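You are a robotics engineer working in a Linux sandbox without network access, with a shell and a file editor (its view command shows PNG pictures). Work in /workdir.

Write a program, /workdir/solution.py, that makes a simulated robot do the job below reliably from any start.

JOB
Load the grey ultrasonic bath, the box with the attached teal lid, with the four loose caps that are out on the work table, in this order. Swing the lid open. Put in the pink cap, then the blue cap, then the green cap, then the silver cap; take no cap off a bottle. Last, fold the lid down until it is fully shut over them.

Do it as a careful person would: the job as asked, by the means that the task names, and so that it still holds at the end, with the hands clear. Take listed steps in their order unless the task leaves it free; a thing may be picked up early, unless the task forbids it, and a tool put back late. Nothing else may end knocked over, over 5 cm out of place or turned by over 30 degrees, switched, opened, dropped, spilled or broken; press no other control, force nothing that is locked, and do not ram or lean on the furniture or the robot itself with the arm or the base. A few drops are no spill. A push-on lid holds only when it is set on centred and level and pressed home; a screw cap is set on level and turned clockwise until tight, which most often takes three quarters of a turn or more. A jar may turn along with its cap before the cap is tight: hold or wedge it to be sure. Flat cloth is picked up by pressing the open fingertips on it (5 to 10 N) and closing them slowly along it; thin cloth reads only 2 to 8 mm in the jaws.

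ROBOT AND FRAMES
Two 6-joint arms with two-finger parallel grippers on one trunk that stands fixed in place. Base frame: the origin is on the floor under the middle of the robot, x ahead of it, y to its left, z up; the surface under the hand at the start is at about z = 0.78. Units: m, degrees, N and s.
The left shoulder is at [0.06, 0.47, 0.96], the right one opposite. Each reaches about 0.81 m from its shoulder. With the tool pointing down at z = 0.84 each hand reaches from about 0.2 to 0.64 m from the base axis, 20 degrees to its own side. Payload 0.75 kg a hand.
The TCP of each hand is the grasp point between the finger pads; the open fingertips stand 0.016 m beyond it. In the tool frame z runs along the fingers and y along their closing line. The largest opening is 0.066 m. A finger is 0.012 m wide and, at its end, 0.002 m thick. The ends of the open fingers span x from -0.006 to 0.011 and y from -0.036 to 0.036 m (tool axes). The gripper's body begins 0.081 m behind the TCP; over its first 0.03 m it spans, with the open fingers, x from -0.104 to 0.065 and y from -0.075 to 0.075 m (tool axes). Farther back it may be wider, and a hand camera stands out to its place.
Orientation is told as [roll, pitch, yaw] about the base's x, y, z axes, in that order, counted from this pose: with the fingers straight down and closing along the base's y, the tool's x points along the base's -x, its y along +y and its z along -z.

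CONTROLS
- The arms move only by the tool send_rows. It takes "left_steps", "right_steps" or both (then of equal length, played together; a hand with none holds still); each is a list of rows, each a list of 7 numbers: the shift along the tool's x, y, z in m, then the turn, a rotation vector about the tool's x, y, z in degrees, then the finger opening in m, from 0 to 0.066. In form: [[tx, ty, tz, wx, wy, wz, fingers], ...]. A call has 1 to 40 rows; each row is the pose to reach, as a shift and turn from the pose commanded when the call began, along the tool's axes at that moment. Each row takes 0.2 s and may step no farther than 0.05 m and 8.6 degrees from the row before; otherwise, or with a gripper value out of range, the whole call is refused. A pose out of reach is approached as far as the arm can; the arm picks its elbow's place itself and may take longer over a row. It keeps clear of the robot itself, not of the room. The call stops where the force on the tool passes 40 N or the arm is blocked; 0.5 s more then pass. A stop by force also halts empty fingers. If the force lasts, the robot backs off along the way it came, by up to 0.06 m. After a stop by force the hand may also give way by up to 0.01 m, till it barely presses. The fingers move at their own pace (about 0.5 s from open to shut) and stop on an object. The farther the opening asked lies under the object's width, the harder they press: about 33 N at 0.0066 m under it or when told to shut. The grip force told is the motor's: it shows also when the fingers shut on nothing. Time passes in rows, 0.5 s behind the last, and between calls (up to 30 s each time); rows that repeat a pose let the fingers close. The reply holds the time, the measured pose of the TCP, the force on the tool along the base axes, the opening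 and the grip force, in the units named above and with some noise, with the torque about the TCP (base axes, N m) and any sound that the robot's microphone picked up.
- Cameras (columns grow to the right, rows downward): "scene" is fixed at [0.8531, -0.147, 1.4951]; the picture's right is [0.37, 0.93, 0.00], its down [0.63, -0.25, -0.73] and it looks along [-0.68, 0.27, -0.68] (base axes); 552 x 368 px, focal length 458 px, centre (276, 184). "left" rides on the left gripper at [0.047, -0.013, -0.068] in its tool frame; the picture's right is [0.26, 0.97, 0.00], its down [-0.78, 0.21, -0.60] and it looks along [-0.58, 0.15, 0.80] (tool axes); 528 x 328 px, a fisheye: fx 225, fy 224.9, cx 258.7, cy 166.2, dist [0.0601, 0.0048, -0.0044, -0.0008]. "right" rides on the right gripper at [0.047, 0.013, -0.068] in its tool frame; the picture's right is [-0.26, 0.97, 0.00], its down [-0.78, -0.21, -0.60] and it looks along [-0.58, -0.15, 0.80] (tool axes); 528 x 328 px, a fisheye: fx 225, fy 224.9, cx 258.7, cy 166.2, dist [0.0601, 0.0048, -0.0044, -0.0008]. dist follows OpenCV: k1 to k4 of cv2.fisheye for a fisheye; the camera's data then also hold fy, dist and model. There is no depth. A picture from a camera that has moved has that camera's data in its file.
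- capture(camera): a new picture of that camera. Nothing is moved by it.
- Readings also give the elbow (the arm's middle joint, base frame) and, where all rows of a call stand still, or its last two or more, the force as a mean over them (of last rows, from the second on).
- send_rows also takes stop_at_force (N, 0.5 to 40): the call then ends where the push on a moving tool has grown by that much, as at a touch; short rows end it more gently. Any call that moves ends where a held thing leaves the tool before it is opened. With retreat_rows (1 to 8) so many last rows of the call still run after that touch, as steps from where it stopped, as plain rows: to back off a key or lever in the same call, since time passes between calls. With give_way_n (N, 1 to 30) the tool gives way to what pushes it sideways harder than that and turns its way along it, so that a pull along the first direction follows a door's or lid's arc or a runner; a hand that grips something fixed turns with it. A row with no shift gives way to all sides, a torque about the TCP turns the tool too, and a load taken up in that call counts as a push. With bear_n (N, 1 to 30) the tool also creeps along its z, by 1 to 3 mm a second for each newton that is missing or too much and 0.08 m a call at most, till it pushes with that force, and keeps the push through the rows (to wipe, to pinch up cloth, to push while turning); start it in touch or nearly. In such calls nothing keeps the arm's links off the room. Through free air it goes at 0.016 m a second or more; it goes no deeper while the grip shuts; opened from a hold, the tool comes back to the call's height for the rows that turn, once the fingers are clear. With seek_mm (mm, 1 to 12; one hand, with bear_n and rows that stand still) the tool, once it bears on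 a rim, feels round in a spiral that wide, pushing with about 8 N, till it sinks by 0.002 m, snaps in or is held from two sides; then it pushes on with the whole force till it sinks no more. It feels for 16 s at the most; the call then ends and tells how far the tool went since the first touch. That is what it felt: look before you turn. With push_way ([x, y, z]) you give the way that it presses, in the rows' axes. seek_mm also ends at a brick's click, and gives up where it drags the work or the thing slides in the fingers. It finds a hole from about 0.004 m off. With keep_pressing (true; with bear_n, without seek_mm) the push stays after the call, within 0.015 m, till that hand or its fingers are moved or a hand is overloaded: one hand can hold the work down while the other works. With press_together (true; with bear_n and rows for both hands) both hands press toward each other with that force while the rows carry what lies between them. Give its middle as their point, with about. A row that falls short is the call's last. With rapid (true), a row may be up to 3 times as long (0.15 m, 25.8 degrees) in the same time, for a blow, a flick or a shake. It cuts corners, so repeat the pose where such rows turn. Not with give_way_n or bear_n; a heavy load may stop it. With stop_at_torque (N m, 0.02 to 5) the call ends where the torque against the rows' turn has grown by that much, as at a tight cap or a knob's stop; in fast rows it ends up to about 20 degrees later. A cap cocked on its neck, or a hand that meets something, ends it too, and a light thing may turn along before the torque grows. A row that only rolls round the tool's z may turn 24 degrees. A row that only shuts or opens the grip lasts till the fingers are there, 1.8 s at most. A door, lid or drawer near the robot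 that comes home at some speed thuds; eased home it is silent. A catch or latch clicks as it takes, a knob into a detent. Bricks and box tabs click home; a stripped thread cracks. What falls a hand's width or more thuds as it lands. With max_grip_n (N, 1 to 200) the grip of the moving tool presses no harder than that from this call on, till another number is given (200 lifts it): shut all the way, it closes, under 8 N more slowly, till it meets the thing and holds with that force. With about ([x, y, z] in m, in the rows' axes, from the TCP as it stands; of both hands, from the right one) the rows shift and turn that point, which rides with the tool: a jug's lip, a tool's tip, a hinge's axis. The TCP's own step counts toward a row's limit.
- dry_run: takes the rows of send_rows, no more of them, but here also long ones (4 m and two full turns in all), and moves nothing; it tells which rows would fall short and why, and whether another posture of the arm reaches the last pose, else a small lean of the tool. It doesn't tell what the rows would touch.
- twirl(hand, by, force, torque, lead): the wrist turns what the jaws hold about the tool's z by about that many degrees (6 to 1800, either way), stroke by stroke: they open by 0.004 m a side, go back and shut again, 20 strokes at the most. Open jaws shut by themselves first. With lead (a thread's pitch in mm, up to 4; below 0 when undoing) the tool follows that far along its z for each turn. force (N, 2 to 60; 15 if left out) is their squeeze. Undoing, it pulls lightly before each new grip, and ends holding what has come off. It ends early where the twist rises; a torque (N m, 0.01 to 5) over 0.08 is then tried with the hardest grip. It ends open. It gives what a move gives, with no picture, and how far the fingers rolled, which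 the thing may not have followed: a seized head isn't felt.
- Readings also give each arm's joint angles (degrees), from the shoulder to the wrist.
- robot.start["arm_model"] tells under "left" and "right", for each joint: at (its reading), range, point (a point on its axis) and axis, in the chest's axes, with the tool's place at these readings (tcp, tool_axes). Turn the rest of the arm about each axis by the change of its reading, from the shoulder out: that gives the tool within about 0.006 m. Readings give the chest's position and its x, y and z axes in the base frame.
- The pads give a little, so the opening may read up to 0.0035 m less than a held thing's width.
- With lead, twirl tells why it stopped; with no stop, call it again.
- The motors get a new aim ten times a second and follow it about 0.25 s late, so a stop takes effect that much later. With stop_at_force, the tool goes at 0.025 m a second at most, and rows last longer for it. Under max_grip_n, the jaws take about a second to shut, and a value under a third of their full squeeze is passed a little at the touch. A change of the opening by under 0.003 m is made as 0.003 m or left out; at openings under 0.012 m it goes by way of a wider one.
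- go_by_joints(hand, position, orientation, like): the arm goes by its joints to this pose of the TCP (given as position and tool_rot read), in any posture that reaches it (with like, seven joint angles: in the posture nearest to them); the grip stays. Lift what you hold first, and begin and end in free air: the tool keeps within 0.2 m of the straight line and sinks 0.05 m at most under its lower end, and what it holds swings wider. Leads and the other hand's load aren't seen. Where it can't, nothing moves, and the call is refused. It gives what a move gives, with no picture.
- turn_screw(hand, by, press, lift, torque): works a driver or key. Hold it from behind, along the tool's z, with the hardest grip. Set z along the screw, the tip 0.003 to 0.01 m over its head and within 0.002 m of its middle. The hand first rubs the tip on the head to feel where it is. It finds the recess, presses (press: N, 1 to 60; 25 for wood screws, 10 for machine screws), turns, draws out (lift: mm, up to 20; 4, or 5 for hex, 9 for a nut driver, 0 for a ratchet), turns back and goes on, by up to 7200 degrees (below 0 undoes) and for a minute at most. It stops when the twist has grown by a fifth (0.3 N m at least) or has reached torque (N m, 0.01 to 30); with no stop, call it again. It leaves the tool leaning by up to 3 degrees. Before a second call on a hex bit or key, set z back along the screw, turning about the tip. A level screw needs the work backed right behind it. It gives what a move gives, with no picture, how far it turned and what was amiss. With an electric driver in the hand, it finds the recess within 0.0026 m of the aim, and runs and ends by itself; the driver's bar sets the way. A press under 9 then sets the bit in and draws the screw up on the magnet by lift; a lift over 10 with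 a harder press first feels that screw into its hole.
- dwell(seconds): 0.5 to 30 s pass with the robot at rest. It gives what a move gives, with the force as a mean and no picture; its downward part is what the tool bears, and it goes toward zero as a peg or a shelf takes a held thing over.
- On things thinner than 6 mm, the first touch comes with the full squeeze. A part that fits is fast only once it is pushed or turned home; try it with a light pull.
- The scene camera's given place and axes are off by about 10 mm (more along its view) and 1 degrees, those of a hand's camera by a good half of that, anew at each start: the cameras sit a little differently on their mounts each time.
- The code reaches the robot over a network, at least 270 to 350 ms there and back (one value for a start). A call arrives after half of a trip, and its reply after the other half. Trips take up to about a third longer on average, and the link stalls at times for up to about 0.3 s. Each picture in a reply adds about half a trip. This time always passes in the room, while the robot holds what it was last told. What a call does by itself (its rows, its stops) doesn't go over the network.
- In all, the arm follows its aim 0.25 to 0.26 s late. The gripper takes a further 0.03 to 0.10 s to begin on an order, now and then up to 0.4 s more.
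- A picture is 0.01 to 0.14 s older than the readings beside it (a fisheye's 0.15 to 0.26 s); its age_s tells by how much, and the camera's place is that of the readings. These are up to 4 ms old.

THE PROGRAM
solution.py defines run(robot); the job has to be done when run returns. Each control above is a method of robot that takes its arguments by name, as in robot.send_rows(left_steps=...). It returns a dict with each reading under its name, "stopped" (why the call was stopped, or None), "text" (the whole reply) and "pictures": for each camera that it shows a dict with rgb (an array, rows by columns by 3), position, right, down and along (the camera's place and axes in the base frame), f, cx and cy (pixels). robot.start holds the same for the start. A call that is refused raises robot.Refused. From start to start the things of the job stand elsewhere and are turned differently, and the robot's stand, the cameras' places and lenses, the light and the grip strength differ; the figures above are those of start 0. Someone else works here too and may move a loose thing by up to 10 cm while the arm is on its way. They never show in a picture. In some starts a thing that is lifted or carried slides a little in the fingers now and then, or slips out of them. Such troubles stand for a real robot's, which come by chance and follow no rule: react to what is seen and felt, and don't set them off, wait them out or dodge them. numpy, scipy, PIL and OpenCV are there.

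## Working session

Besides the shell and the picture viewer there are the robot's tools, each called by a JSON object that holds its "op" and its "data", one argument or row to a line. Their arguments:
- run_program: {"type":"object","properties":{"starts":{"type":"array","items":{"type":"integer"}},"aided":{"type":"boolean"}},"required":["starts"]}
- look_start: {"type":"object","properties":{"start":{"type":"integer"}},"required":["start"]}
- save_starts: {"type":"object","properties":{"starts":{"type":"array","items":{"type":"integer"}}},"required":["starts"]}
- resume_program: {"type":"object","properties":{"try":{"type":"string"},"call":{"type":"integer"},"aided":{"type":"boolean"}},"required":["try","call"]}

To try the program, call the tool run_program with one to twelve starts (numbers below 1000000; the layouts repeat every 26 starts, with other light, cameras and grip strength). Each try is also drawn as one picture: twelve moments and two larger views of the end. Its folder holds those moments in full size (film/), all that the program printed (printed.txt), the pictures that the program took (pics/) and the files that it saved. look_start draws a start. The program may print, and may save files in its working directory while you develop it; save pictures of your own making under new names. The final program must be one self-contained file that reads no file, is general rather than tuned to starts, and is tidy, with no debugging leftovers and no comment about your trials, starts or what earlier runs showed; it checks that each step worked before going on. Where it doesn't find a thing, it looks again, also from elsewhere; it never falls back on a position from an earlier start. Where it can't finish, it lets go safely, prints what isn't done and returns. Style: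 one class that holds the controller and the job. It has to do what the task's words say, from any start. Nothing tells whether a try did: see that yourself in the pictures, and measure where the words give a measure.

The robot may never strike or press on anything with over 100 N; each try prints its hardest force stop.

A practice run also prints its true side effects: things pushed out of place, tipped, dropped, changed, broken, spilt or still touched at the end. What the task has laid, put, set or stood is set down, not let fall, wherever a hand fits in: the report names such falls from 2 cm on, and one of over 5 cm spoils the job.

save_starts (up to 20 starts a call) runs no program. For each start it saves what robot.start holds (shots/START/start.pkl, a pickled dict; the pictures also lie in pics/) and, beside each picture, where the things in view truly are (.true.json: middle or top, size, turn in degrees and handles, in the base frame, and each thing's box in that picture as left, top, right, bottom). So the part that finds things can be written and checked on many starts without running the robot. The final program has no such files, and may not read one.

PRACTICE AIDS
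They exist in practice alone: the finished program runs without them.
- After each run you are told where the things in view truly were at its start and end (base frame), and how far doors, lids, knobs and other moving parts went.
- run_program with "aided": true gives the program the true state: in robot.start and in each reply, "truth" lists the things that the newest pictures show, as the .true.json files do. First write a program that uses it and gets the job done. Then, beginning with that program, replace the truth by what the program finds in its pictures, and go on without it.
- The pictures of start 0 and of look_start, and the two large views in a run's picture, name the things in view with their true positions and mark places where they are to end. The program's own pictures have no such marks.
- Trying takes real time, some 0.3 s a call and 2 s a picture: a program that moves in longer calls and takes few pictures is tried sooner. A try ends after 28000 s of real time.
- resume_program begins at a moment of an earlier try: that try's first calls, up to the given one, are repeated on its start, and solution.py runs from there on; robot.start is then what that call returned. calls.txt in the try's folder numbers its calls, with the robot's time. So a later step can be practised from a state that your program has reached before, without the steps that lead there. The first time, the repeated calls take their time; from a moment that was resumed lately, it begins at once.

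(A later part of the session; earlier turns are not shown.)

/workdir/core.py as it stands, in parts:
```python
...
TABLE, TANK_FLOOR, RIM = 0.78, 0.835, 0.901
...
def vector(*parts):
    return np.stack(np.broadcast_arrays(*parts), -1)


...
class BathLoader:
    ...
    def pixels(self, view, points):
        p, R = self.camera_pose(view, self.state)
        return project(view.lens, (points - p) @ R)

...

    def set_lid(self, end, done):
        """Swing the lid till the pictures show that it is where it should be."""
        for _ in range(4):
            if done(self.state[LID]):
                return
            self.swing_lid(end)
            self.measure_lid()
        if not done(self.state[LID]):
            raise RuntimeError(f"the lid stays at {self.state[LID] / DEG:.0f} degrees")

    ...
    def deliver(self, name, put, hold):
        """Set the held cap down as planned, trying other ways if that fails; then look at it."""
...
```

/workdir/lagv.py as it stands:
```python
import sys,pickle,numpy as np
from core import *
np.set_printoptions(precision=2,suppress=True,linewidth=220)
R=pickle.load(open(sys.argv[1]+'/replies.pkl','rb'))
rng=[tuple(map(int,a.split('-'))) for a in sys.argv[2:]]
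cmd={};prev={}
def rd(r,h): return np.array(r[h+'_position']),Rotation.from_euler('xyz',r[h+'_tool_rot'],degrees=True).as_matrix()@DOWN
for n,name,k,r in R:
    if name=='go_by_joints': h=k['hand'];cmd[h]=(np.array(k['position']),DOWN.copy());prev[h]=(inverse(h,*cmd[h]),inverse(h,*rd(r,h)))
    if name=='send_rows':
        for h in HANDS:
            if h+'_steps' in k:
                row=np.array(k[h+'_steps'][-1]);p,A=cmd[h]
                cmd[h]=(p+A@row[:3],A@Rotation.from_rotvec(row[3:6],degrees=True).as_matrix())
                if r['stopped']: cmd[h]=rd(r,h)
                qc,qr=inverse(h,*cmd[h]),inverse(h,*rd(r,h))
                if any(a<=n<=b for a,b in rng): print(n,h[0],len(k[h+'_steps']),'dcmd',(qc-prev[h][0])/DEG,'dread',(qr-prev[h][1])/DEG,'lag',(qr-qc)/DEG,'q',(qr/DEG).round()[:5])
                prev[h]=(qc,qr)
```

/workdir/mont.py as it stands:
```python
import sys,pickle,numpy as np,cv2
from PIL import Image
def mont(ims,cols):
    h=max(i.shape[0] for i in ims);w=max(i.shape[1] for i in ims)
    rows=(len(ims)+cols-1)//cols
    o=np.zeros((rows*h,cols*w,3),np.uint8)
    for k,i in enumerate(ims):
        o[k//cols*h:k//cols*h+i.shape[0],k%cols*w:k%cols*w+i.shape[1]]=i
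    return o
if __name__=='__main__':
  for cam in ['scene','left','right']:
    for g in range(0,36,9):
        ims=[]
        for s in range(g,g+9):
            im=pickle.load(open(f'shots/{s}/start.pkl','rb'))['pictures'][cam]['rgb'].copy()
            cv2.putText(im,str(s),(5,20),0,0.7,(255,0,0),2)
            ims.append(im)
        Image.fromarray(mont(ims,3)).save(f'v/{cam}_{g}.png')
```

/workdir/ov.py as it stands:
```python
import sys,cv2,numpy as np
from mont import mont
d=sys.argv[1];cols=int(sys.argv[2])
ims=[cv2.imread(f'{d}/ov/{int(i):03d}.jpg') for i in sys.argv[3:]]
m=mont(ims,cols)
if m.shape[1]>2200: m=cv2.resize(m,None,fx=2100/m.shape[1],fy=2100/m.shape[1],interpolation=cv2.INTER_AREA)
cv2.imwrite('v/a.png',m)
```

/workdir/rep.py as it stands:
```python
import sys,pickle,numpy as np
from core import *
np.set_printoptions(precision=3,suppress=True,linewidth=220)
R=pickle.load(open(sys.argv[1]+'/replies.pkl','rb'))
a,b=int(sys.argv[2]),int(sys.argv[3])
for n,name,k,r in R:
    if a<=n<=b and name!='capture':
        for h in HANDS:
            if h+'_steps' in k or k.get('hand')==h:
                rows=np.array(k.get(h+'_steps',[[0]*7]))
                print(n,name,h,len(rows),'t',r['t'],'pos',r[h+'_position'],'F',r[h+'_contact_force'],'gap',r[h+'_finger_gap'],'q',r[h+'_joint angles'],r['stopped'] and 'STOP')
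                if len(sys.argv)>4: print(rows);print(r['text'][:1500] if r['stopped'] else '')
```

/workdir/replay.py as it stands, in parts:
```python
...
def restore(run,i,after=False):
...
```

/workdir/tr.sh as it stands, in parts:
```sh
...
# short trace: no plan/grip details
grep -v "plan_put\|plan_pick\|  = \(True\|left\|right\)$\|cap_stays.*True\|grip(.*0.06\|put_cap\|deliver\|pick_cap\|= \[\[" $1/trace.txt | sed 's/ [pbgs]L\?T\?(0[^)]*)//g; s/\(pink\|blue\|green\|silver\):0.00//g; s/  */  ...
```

```bash
cd /workdir; cat > lasttank.py <<'E'
from replay import *
import re,os
ims=[]
for run in sys.argv[1:]:
    t=open(run+'/trace.txt').read();t=t[:t.rindex('set_lid(')]
    i=int(re.findall(r'look\[(\d+)\] (?:left|right)',t)[-1]);L,v=restore(run,i,True)
    c=L.pixels(v,vector(*L.state[:2],TANK_FLOOR+0.01)).round().astype(int)
    im=np.pad(v.lens['rgb'],((100,100),(110,110),(0,0)))[c[1]:c[1]+200,c[0]:c[0]+220]
    im=cv2.resize(im,None,fx=1.6,fy=1.6,interpolation=cv2.INTER_CUBIC);cv2.putText(im,run[5:],(5,20),0,.6,(255,0,0),2);ims.append(im)
cv2.imwrite('v/a.png',mont(ims,4)[...,::-1])
E
python3 lasttank.py runs/015_start*
cat > anom.sh <<'E'
#!/bin/bash
for r in "$@"; do echo "== $r  relays $(grep -c 'plan_transfer' $r/trace.txt) putcosts $(grep -o 'deliver([a-z]*, <[a-z]*  c=[0-9.]*' $r/trace.txt | sed 's/.*c=//' | tr '\n' ' ')"; grep -- "-(lid,0.[4-9]\|##\|STOP\|False\|find_cap\|lost\|give_up\|None$" $r/trace.txt | sed 's/ [pbgs]L\?T\?(0[^)]*)//g; s/\(pink\|blue\|green\|silver\):0.00//g; s/  */ /g' | cut -c1-170; done
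E
chmod +x anom.sh; ./anom.sh runs/015_start*
```

```text
== runs/015_start1  relays 4 putcosts 4.0 6.9 11.5 14.3 
== runs/015_start10  relays 5 putcosts 5.3 0.0 4.2 19.6 21.8 
 180 500.1 ## heard: thud
== runs/015_start11  relays 5 putcosts 1.5 6.0 3.2 7.1 17.4 
== runs/015_start13  relays 5 putcosts 3.6 0.4 4.7 8.2 21.0 
== runs/015_start14  relays 4 putcosts 10.9 2.7 15.2 5.2 
 41 110.3 reach left -> False calls 4 miss [ 0.5 -3.2 5.9]
 43 113.7 = False
== runs/015_start15  relays 6 putcosts 2.1 0.0 4.2 12.4 0.1 14.4 
 184 463.2 ## heard: thud
== runs/015_start4  relays 4 putcosts 1.5 14.5 11.2 9.3 
 48 132.4 look[16] scene ['blue', 'green', 'pink'] bath(0.4105,0.0485,-170.8) lid 97.0 | -(lid,0.44,0.1) +(pink,0.96,0.1) pink:0.72 +(blue,0.67,1.1) blue:0.65 +(green,0.6
== runs/015_start5  relays 4 putcosts 2.2 3.6 8.6 14.0 
 46 130.3 look[16] scene ['blue', 'green', 'pink'] bath(0.4438,0.0319,-77.8) lid 97.0 | -(lid,0.49,0.4) +(pink,0.79,0.6) pink:0.62 +(blue,0.79,0.2) blue:0.79 +(green,0.92
 150 417.3 ## heard: thud
== runs/015_start6  relays 4 putcosts 5.6 2.0 10.5 3.2 
 46 130.5 look[16] scene ['blue', 'green', 'pink'] bath(0.3984,0.0081,-9.7) lid 97.0 | -(lid,0.67,2.6) +(pink,0.96,0.0) pink:0.82 +(blue,0.88,0.1) blue:0.75 +(green,0.92,
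== runs/015_start7  relays 4 putcosts 2.4 11.9 4.7 12.0 
 146 391.9 ## heard: thud
== runs/015_start8  relays 5 putcosts 2.4 6.3 9.8 12.5 
 46 132.6 look[16] scene ['blue', 'green', 'pink'] bath(0.3520,-0.0029,-161.5) lid 97.0 | -(lid,0.42,1.6) +(pink,1.0,1.1) pink:0.75 +(blue,0.83,0.4) blue:0.76 +(green,1.0
 110 297.7 cap_stays(silver, right) = False [1.4s]
 110 297.7 find_cap(silver)
 111 297.7 look[33] scene ['green', 'pink'] bath(0.3531,-0.0000,-161.4) lid 98.1 | -(lid,0.4,0.2) +(pink,0.54,0.0) pink:0.75 blue:0.48 +(green,0.58,0.2) green:0.73
== runs/015_start9  relays 4 putcosts 4.8 7.2 9.3 6.5 
 48 127.7 look[16] scene ['blue', 'green', 'pink'] bath(0.3647,0.0089,-25.0) lid 97.0 | -(lid,0.42,2.7) +(pink,0.92,0.4) pink:0.73 +(blue,0.92,1.1) blue:0.81 +(green,0.88
```

View /workdir/v/a.png

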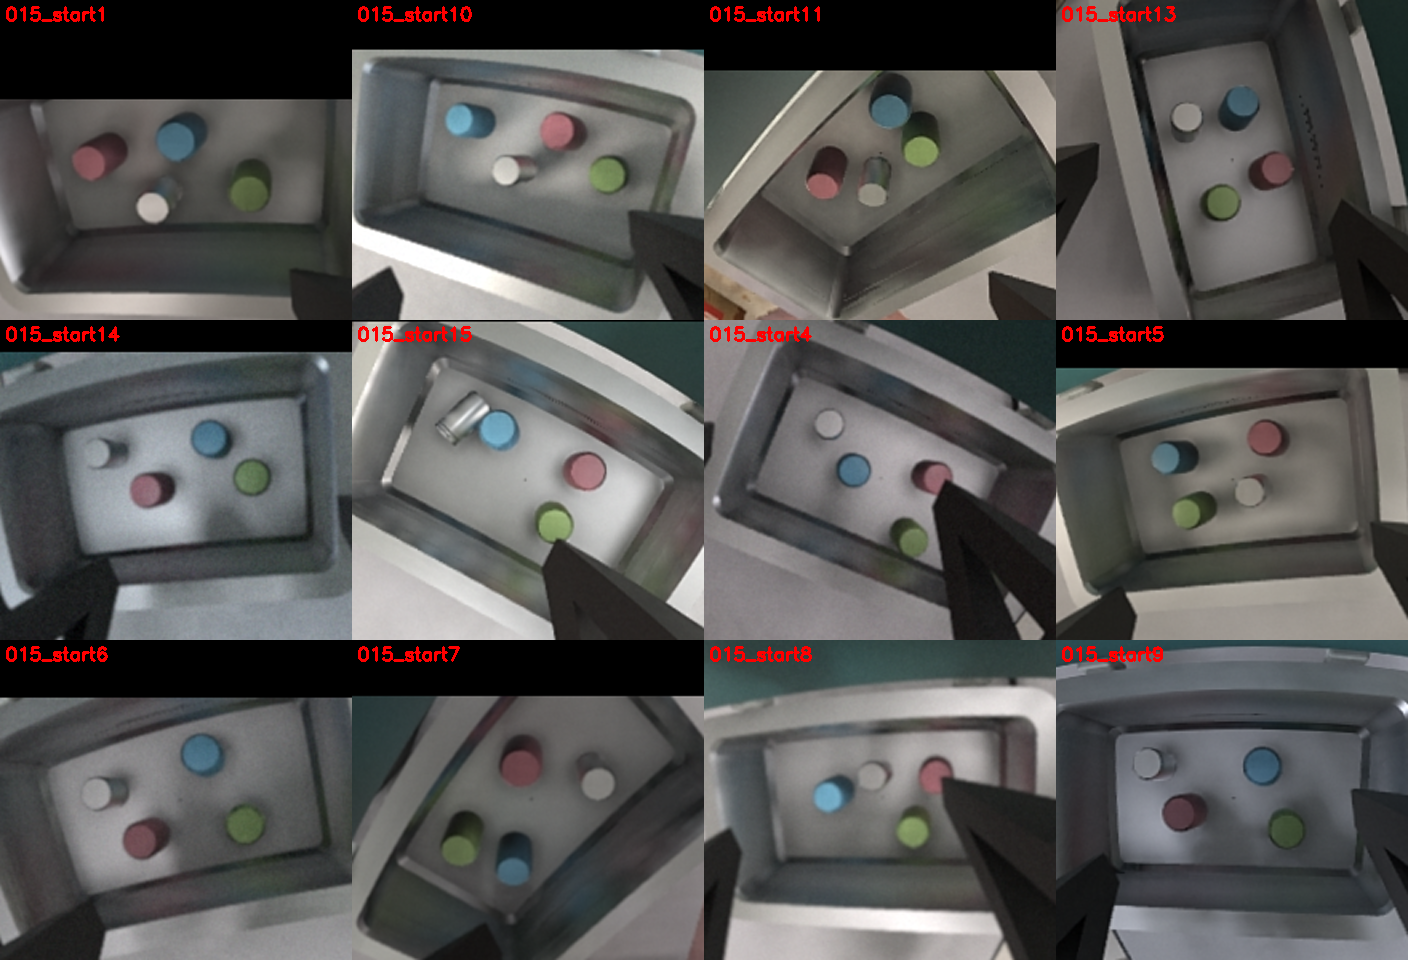

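```bash
cd /workdir && for s in 5 7 10 15 1 4; do n=$(grep "carry_lid" runs/015_start$s/trace.txt | tail -1 | awk '{print $1}'); echo $s; python3 rep.py runs/015_start$s $n $((n+5)) | cut -c1-150; done; awk '$1>=105 && $1<=122' runs/015_start8/trace.txt | grep -v plan_p | cut -c1-250;  python3 lagv.py runs/015_start14 36-43; python3 ov.py runs/015_start8 2 31 32 34 35
```

```text
5
148 send_rows left 2 t 407.0 pos [0.5479, 0.0508, 0.9717] F [-24.4, 10.6, 1.2] gap 0.0073 q [23.1, 57.7, 0.0, 45.2, 83.6, 78.1, 156.7] None
149 send_rows left 25 t 412.9 pos [0.4381, 0.0295, 0.9455] F [10.3, -7.0, 1.7] gap 0.0073 q [39.9, 27.4, 0.0, 84.4, 45.5, 41.9, 119.5] None
150 send_rows left 18 t 417.3 pos [0.433, 0.0285, 0.937] F [4.8, -2.6, -0.7] gap 0.0073 q [42.1, 26.1, 0.0, 87.5, 41.2, 36.1, 119.9] None
151 send_rows left 2 t 418.8 pos [0.4352, 0.0283, 0.9376] F [9.2, -9.5, 0.3] gap 0.0204 q [42.1, 26.1, 0.0, 87.5, 41.0, 35.3, 119.7] None
152 send_rows left 5 t 420.6 pos [0.4297, 0.0629, 0.9807] F [14.1, -12.4, -1.6] gap 0.0204 q [39.3, 18.3, 0.0, 91.3, 39.1, 40.2, 120.3] None
7
141 send_rows right 2 t 369.4 pos [0.3343, -0.0472, 0.9693] F [-4.3, -8.0, 4.2] gap 0.0068 q [70.3, 17.3, 0.0, 125.1, -134.7, 54.7, 58.2] None
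142 send_rows right 26 t 375.4 pos [0.3803, -0.0043, 0.9863] F [-6.8, -12.3, 2.1] gap 0.0055 q [62.8, 16.2, 0.0, 101.7, -74.5, 21.9, -16.0] None
143 send_rows right 26 t 381.4 pos [0.4359, 0.03, 0.9426] F [-13.0, -17.8, -3.3] gap 0.0052 q [55.9, 40.1, 0.0, 55.9, -10.5, 58.1, -83.0] None
144 send_rows right 30 t 388.2 pos [0.4401, 0.0321, 0.9322] F [-16.8, -21.6, -2.8] gap 0.0052 q [55.0, 46.2, 0.0, 45.3, -7.3, 67.6, -85.5] None
145 send_rows right 2 t 389.6 pos [0.4387, 0.0298, 0.926] F [-17.8, -25.4, -4.8] gap 0.0203 q [55.0, 46.8, 0.0, 45.0, -7.3, 68.5, -85.3] None
146 send_rows right 7 t 391.9 pos [0.4269, 0.0177, 0.9787] F [9.3, 11.3, -3.4] gap 0.0203 q [55.4, 41.5, 0.0, 44.7, -7.4, 74.1, -85.3] None
10
178 send_rows right 20 t 496.0 pos [0.28, -0.4194, 1.0999] F [9.3, 2.5, 6.8] gap 0.0201 q [12.8, -24.6, 0.0, 106.5, 0.2, 98.2, 12.6] None
179 send_rows left 5 t 497.9 pos [0.4982, 0.057, 0.9345] F [23.9, -21.0, -1.0] gap 0.0054 q [41.8, 35.7, 0.0, 64.6, 5.6, 55.1, 99.7] None
180 send_rows left 7 t 500.1 pos [0.4958, 0.0579, 0.9289] F [22.2, -20.3, 0.7] gap 0.0054 q [41.5, 35.1, 0.0, 66.9, 7.0, 52.9, 98.6] None
181 send_rows left 2 t 502.4 pos [0.4958, 0.0578, 0.9289] F [2.2, -2.1, 1.1] gap 0.0195 q [41.5, 35.1, 0.0, 66.9, 7.0, 52.9, 98.6] None
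182 send_rows left 5 t 504.2 pos [0.4806, 0.0783, 0.9798] F [18.0, -16.0, -0.4] gap 0.0195 q [41.0, 27.5, 0.0, 70.0, 6.8, 57.2, 98.5] None
15
181 send_rows right 2 t 447.3 pos [0.4972, -0.053, 0.9665] F [-13.4, -7.4, 6.9] gap 0.0056 q [28.2, 57.4, 0.0, 74.2, 126.5, 92.2, -44.3] None
182 send_rows right 31 t 454.4 pos [0.4973, 0.0476, 0.9305] F [-15.0, -12.6, 0.2] gap 0.0053 q [40.6, 49.2, 0.0, 50.6, 45.0, 50.4, 13.8] None
183 send_rows right 33 t 461.8 pos [0.4986, 0.0518, 0.919] F [2.2, 2.8, 4.4] gap 0.0053 q [42.3, 52.2, 0.0, 44.3, 34.8, 53.2, 22.2] None
184 send_rows right 2 t 463.2 pos [0.4975, 0.0502, 0.9155] F [-20.5, -18.8, -0.5] gap 0.0203 q [42.3, 52.4, 0.0, 44.1, 34.2, 54.0, 23.0] None
185 send_rows right 7 t 465.5 pos [0.4907, 0.0083, 0.9529] F [20.3, 17.7, -2.1] gap 0.0203 q [39.3, 41.7, 0.0, 57.1, 37.0, 54.3, 18.4] None
1
139 send_rows right 2 t 394.7 pos [0.501, -0.0282, 0.9777] F [-1.1, -1.8, 3.8] gap 0.0073 q [27.5, 57.9, 0.0, 60.3, 109.1, 85.4, -20.0] None
140 send_rows right 36 t 402.9 pos [0.4061, 0.05, 0.939] F [-11.2, -16.9, -4.3] gap 0.0073 q [53.9, 40.9, 0.0, 54.7, 8.9, 59.6, 5.3] None
141 send_rows right 27 t 409.1 pos [0.4045, 0.0517, 0.9336] F [-11.6, -21.4, -0.5] gap 0.0073 q [56.8, 42.3, 0.0, 52.6, -0.9, 61.4, 9.8] None
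142 send_rows right 2 t 411.4 pos [0.4045, 0.0516, 0.9336] F [-5.4, -7.8, -3.0] gap 0.0205 q [56.8, 42.3, 0.0, 52.5, -1.0, 61.5, 9.8] None
143 send_rows right 6 t 413.5 pos [0.3897, 0.0334, 0.9828] F [16.0, 23.1, 3.3] gap 0.0205 q [57.0, 35.4, 0.0, 55.4, -0.9, 65.8, 10.0] None
4
147 send_rows right 2 t 400.7 pos [0.4172, -0.0431, 0.9687] F [-9.7, -8.3, 6.0] gap 0.0077 q [34.7, 41.8, 0.0, 102.3, 132.2, 86.2, -54.4] None
148 send_rows right 27 t 407.1 pos [0.4103, 0.0279, 0.9729] F [-6.1, -8.2, 2.8] gap 0.0077 q [46.2, 26.1, 0.0, 89.1, 71.3, 28.9, -6.6] None
149 send_rows right 27 t 413.3 pos [0.4102, 0.0682, 0.9356] F [-13.1, -23.0, -3.5] gap 0.0077 q [58.6, 41.9, 0.0, 55.0, -6.6, 53.3, 57.1] None
150 send_rows right 32 t 420.5 pos [0.4109, 0.0713, 0.932] F [-1.1, -4.5, 7.3] gap 0.0077 q [60.7, 47.4, 0.0, 44.5, -13.2, 63.7, 59.3] None
151 send_rows right 2 t 422.3 pos [0.4108, 0.0718, 0.9329] F [8.2, 14.1, 4.4] gap 0.0197 q [60.7, 47.4, 0.0, 44.4, -13.2, 63.7, 59.3] None
152 send_rows right 7 t 424.6 pos [0.3901, 0.0557, 0.9845] F [10.7, 19.9, -0.1] gap 0.0197 q [61.9, 39.2, 0.0, 49.7, -13.7, 66.4, 60.0] None
 105  283.4     grip(left, 0.0660) = 0.0658 [0.0s]
 106  283.4     look[30] left ['blue', 'green', 'pink'] bath(0.3531,-0.0001,-161.4) lid 98.1 pT(0.327,-0.027) bT(0.381,0.002) gT(0.329,0.007) s(0.382,-0.149) | -None +(pink,0.71,0.2) pink:0.87 +(blue,0.71,0.4) blue:0.95 +(green,0.92,0.2) green:0.83 s
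 106  283.4     confirm_cap(green)
 106  283.4 load_cap(silver)
 107  289.3   plan_transfer(silver, True) = [<right  c=3.3 [2.881, -0.329, -0.05, 0.082]>, <right  c=12.0 [-0.041, -0.019, 0.011, 1.908, -0.124, -0.167, 0.065]>] [2.3s]
 107  289.3   pick_cap(silver, <right  c=3.3 [2.881, -0.329, -0.05, 0.082]>)
 109  297.7     look[31] right [] bath(0.3531,-0.0001,-161.4) lid 98.1 pT(0.327,-0.027) bT(0.381,0.002) gT(0.329,0.007) s(0.382,-0.149) | -(lid,0.15,2.4) pink:0.00 blue:0.00 green:0.00 silver:0.27
 110  297.7     look[32] right [] bath(0.3531,-0.0001,-161.4) lid 98.1 pT(0.327,-0.027) bT(0.381,0.002) gT(0.329,0.007) | -(lid,0.15,2.3) pink:0.00 blue:0.00 green:0.00 silver:0.33
 110  297.7     cap_stays(silver, right) = False [1.4s]
 110  297.7   find_cap(silver)
 111  297.7     look[33] scene ['green', 'pink'] bath(0.3531,-0.0000,-161.4) lid 98.1 pT(0.327,-0.027) bT(0.381,0.002) gT(0.329,0.007) | -(lid,0.4,0.2) +(pink,0.54,0.0) pink:0.75 blue:0.48 +(green,0.58,0.2) green:0.73
 113  305.8     look[34] right ['lid', 'silver'] bath(0.3530,-0.0001,-161.4) lid 98.1 pT(0.327,-0.027) bT(0.381,0.002) gT(0.329,0.007) s(0.382,-0.145) | +(lid,0.28,0.7) pink:0.00 blue:0.00 green:0.00 +(silver,0.75,0.0) silver:0.61
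 113  305.8     = True
 114  311.4   plan_transfer(silver, True) = [<right  c=1.2 [-0.15, 0.332, 0.002, 0.021]>, <right  c=12.5 [0.0, 0.016, 0.01, 2.057, 0.315, -0.199, 0.894]>] [2.7s]
 114  311.4   pick_cap(silver, <right  c=1.2 [-0.15, 0.332, 0.002, 0.021]>)
 116  318.8     look[35] right ['silver'] bath(0.3529,-0.0002,-161.4) lid 98.1 pT(0.327,-0.027) bT(0.381,0.002) gT(0.329,0.007) s(0.382,-0.146) | -None pink:0.00 blue:0.00 green:0.00 +(silver,0.67,6.6) silver:0.60
 116  318.8     cap_stays(silver, right) = True [0.3s]
 117  323.1     reach right -> True calls 1 miss [ 1.1 -0.3  0.2]
 118  323.1     look[36] right ['silver'] bath(0.3529,-0.0002,-161.4) lid 98.1 pT(0.327,-0.027) bT(0.381,0.002) gT(0.329,0.007) s(0.382,-0.147) | -None pink:0.00 blue:0.00 green:0.00 +(silver,0.67,0.8) silver:0.52
 118  323.1     cap_stays(silver, right) = True [0.3s]
 119  325.8     reach right -> True calls 1 miss [ 0.3 -0.6  0.1]
 120  328.3     grip(right, 0.0000) = 0.0154 [0.0s]
 121  330.1     = [[0.003, 0.0, 0.014], [0.265, -0.0, -0.964]]
 121  330.1   deliver(silver, <right  c=12.5 [0.0, 0.016, 0.01, 2.057, 0.315, -0.199, 0.894]>, [[0.003, 0.0, 0.014], [0.265, -0.0, -0.964]])
 121  330.1     put_cap(silver, <right  c=12.5 [0.0, 0.016, 0.01, 2.057, 0.315, -0.199, 0.894]>)
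36 l 2 dcmd [0. 0. 0. 0. 0. 0.] dread [-0.21 -0.03  0.09  0.01 -0.16 -0.19] lag [ 0.15  0.07  1.23 -0.02 -0.27  0.16] q [-58.  41.  45.  -3.  77.]
37 l 7 dcmd [-0.26  2.74  1.34  0.6  -3.35  0.57] dread [-0.3   3.05  0.18  0.46 -2.6   0.17] lag [ 0.11  0.38  0.06 -0.16  0.48 -0.23] q [-58.  44.  45.  -3.  74.]
38 l 6 dcmd [-0.17  2.68 -1.32 -0.54 -2.4  -0.56] dread [-0.21  2.62 -0.87 -0.22 -2.68  0.02] lag [0.07 0.32 0.52 0.16 0.2  0.35] q [-59.  46.  45.  -3.  72.]
39 l 4 dcmd [-0.   -0.02  0.73  0.49  0.61  0.02] dread [-0.   -0.11  1.05 -0.01 -0.    0.01] lag [ 0.07  0.23  0.83 -0.34 -0.41  0.33] q [-59.  46.  46.  -3.  72.]
40 l 4 dcmd [ 0.    0.14 -0.74  0.1   0.15 -0.08] dread [-0.1   0.3  -0.63  0.35  0.55 -0.7 ] lag [-0.04  0.39  0.95 -0.09 -0.01 -0.29] q [-59.  47.  45.  -3.  72.]
41 l 4 dcmd [ 0.27 -2.76 -0.13 -0.5  -0.61  0.6 ] dread [ 0.04 -0.04 -1.3  -0.17 -0.16  0.63] lag [-0.26  3.11 -0.22  0.24  0.44 -0.26] q [-59.  47.  44.  -3.  72.]
42 l 2 dcmd [0. 0. 0. 0. 0. 0.] dread [ 0.09  0.02 -0.1  -0.22  0.09 -0.  ] lag [-0.17  3.14 -0.32  0.02  0.54 -0.26] q [-59.  47.  44.  -3.  72.]
43 l 7 dcmd [ 0.55 -5.45 -0.08 -0.24  5.9  -0.08] dread [ 0.49 -6.18  1.33 -0.    4.59  0.19] lag [-0.23  2.41  1.09  0.26 -0.78  0.01] q [-58.  40.  45.  -3.  77.]
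```

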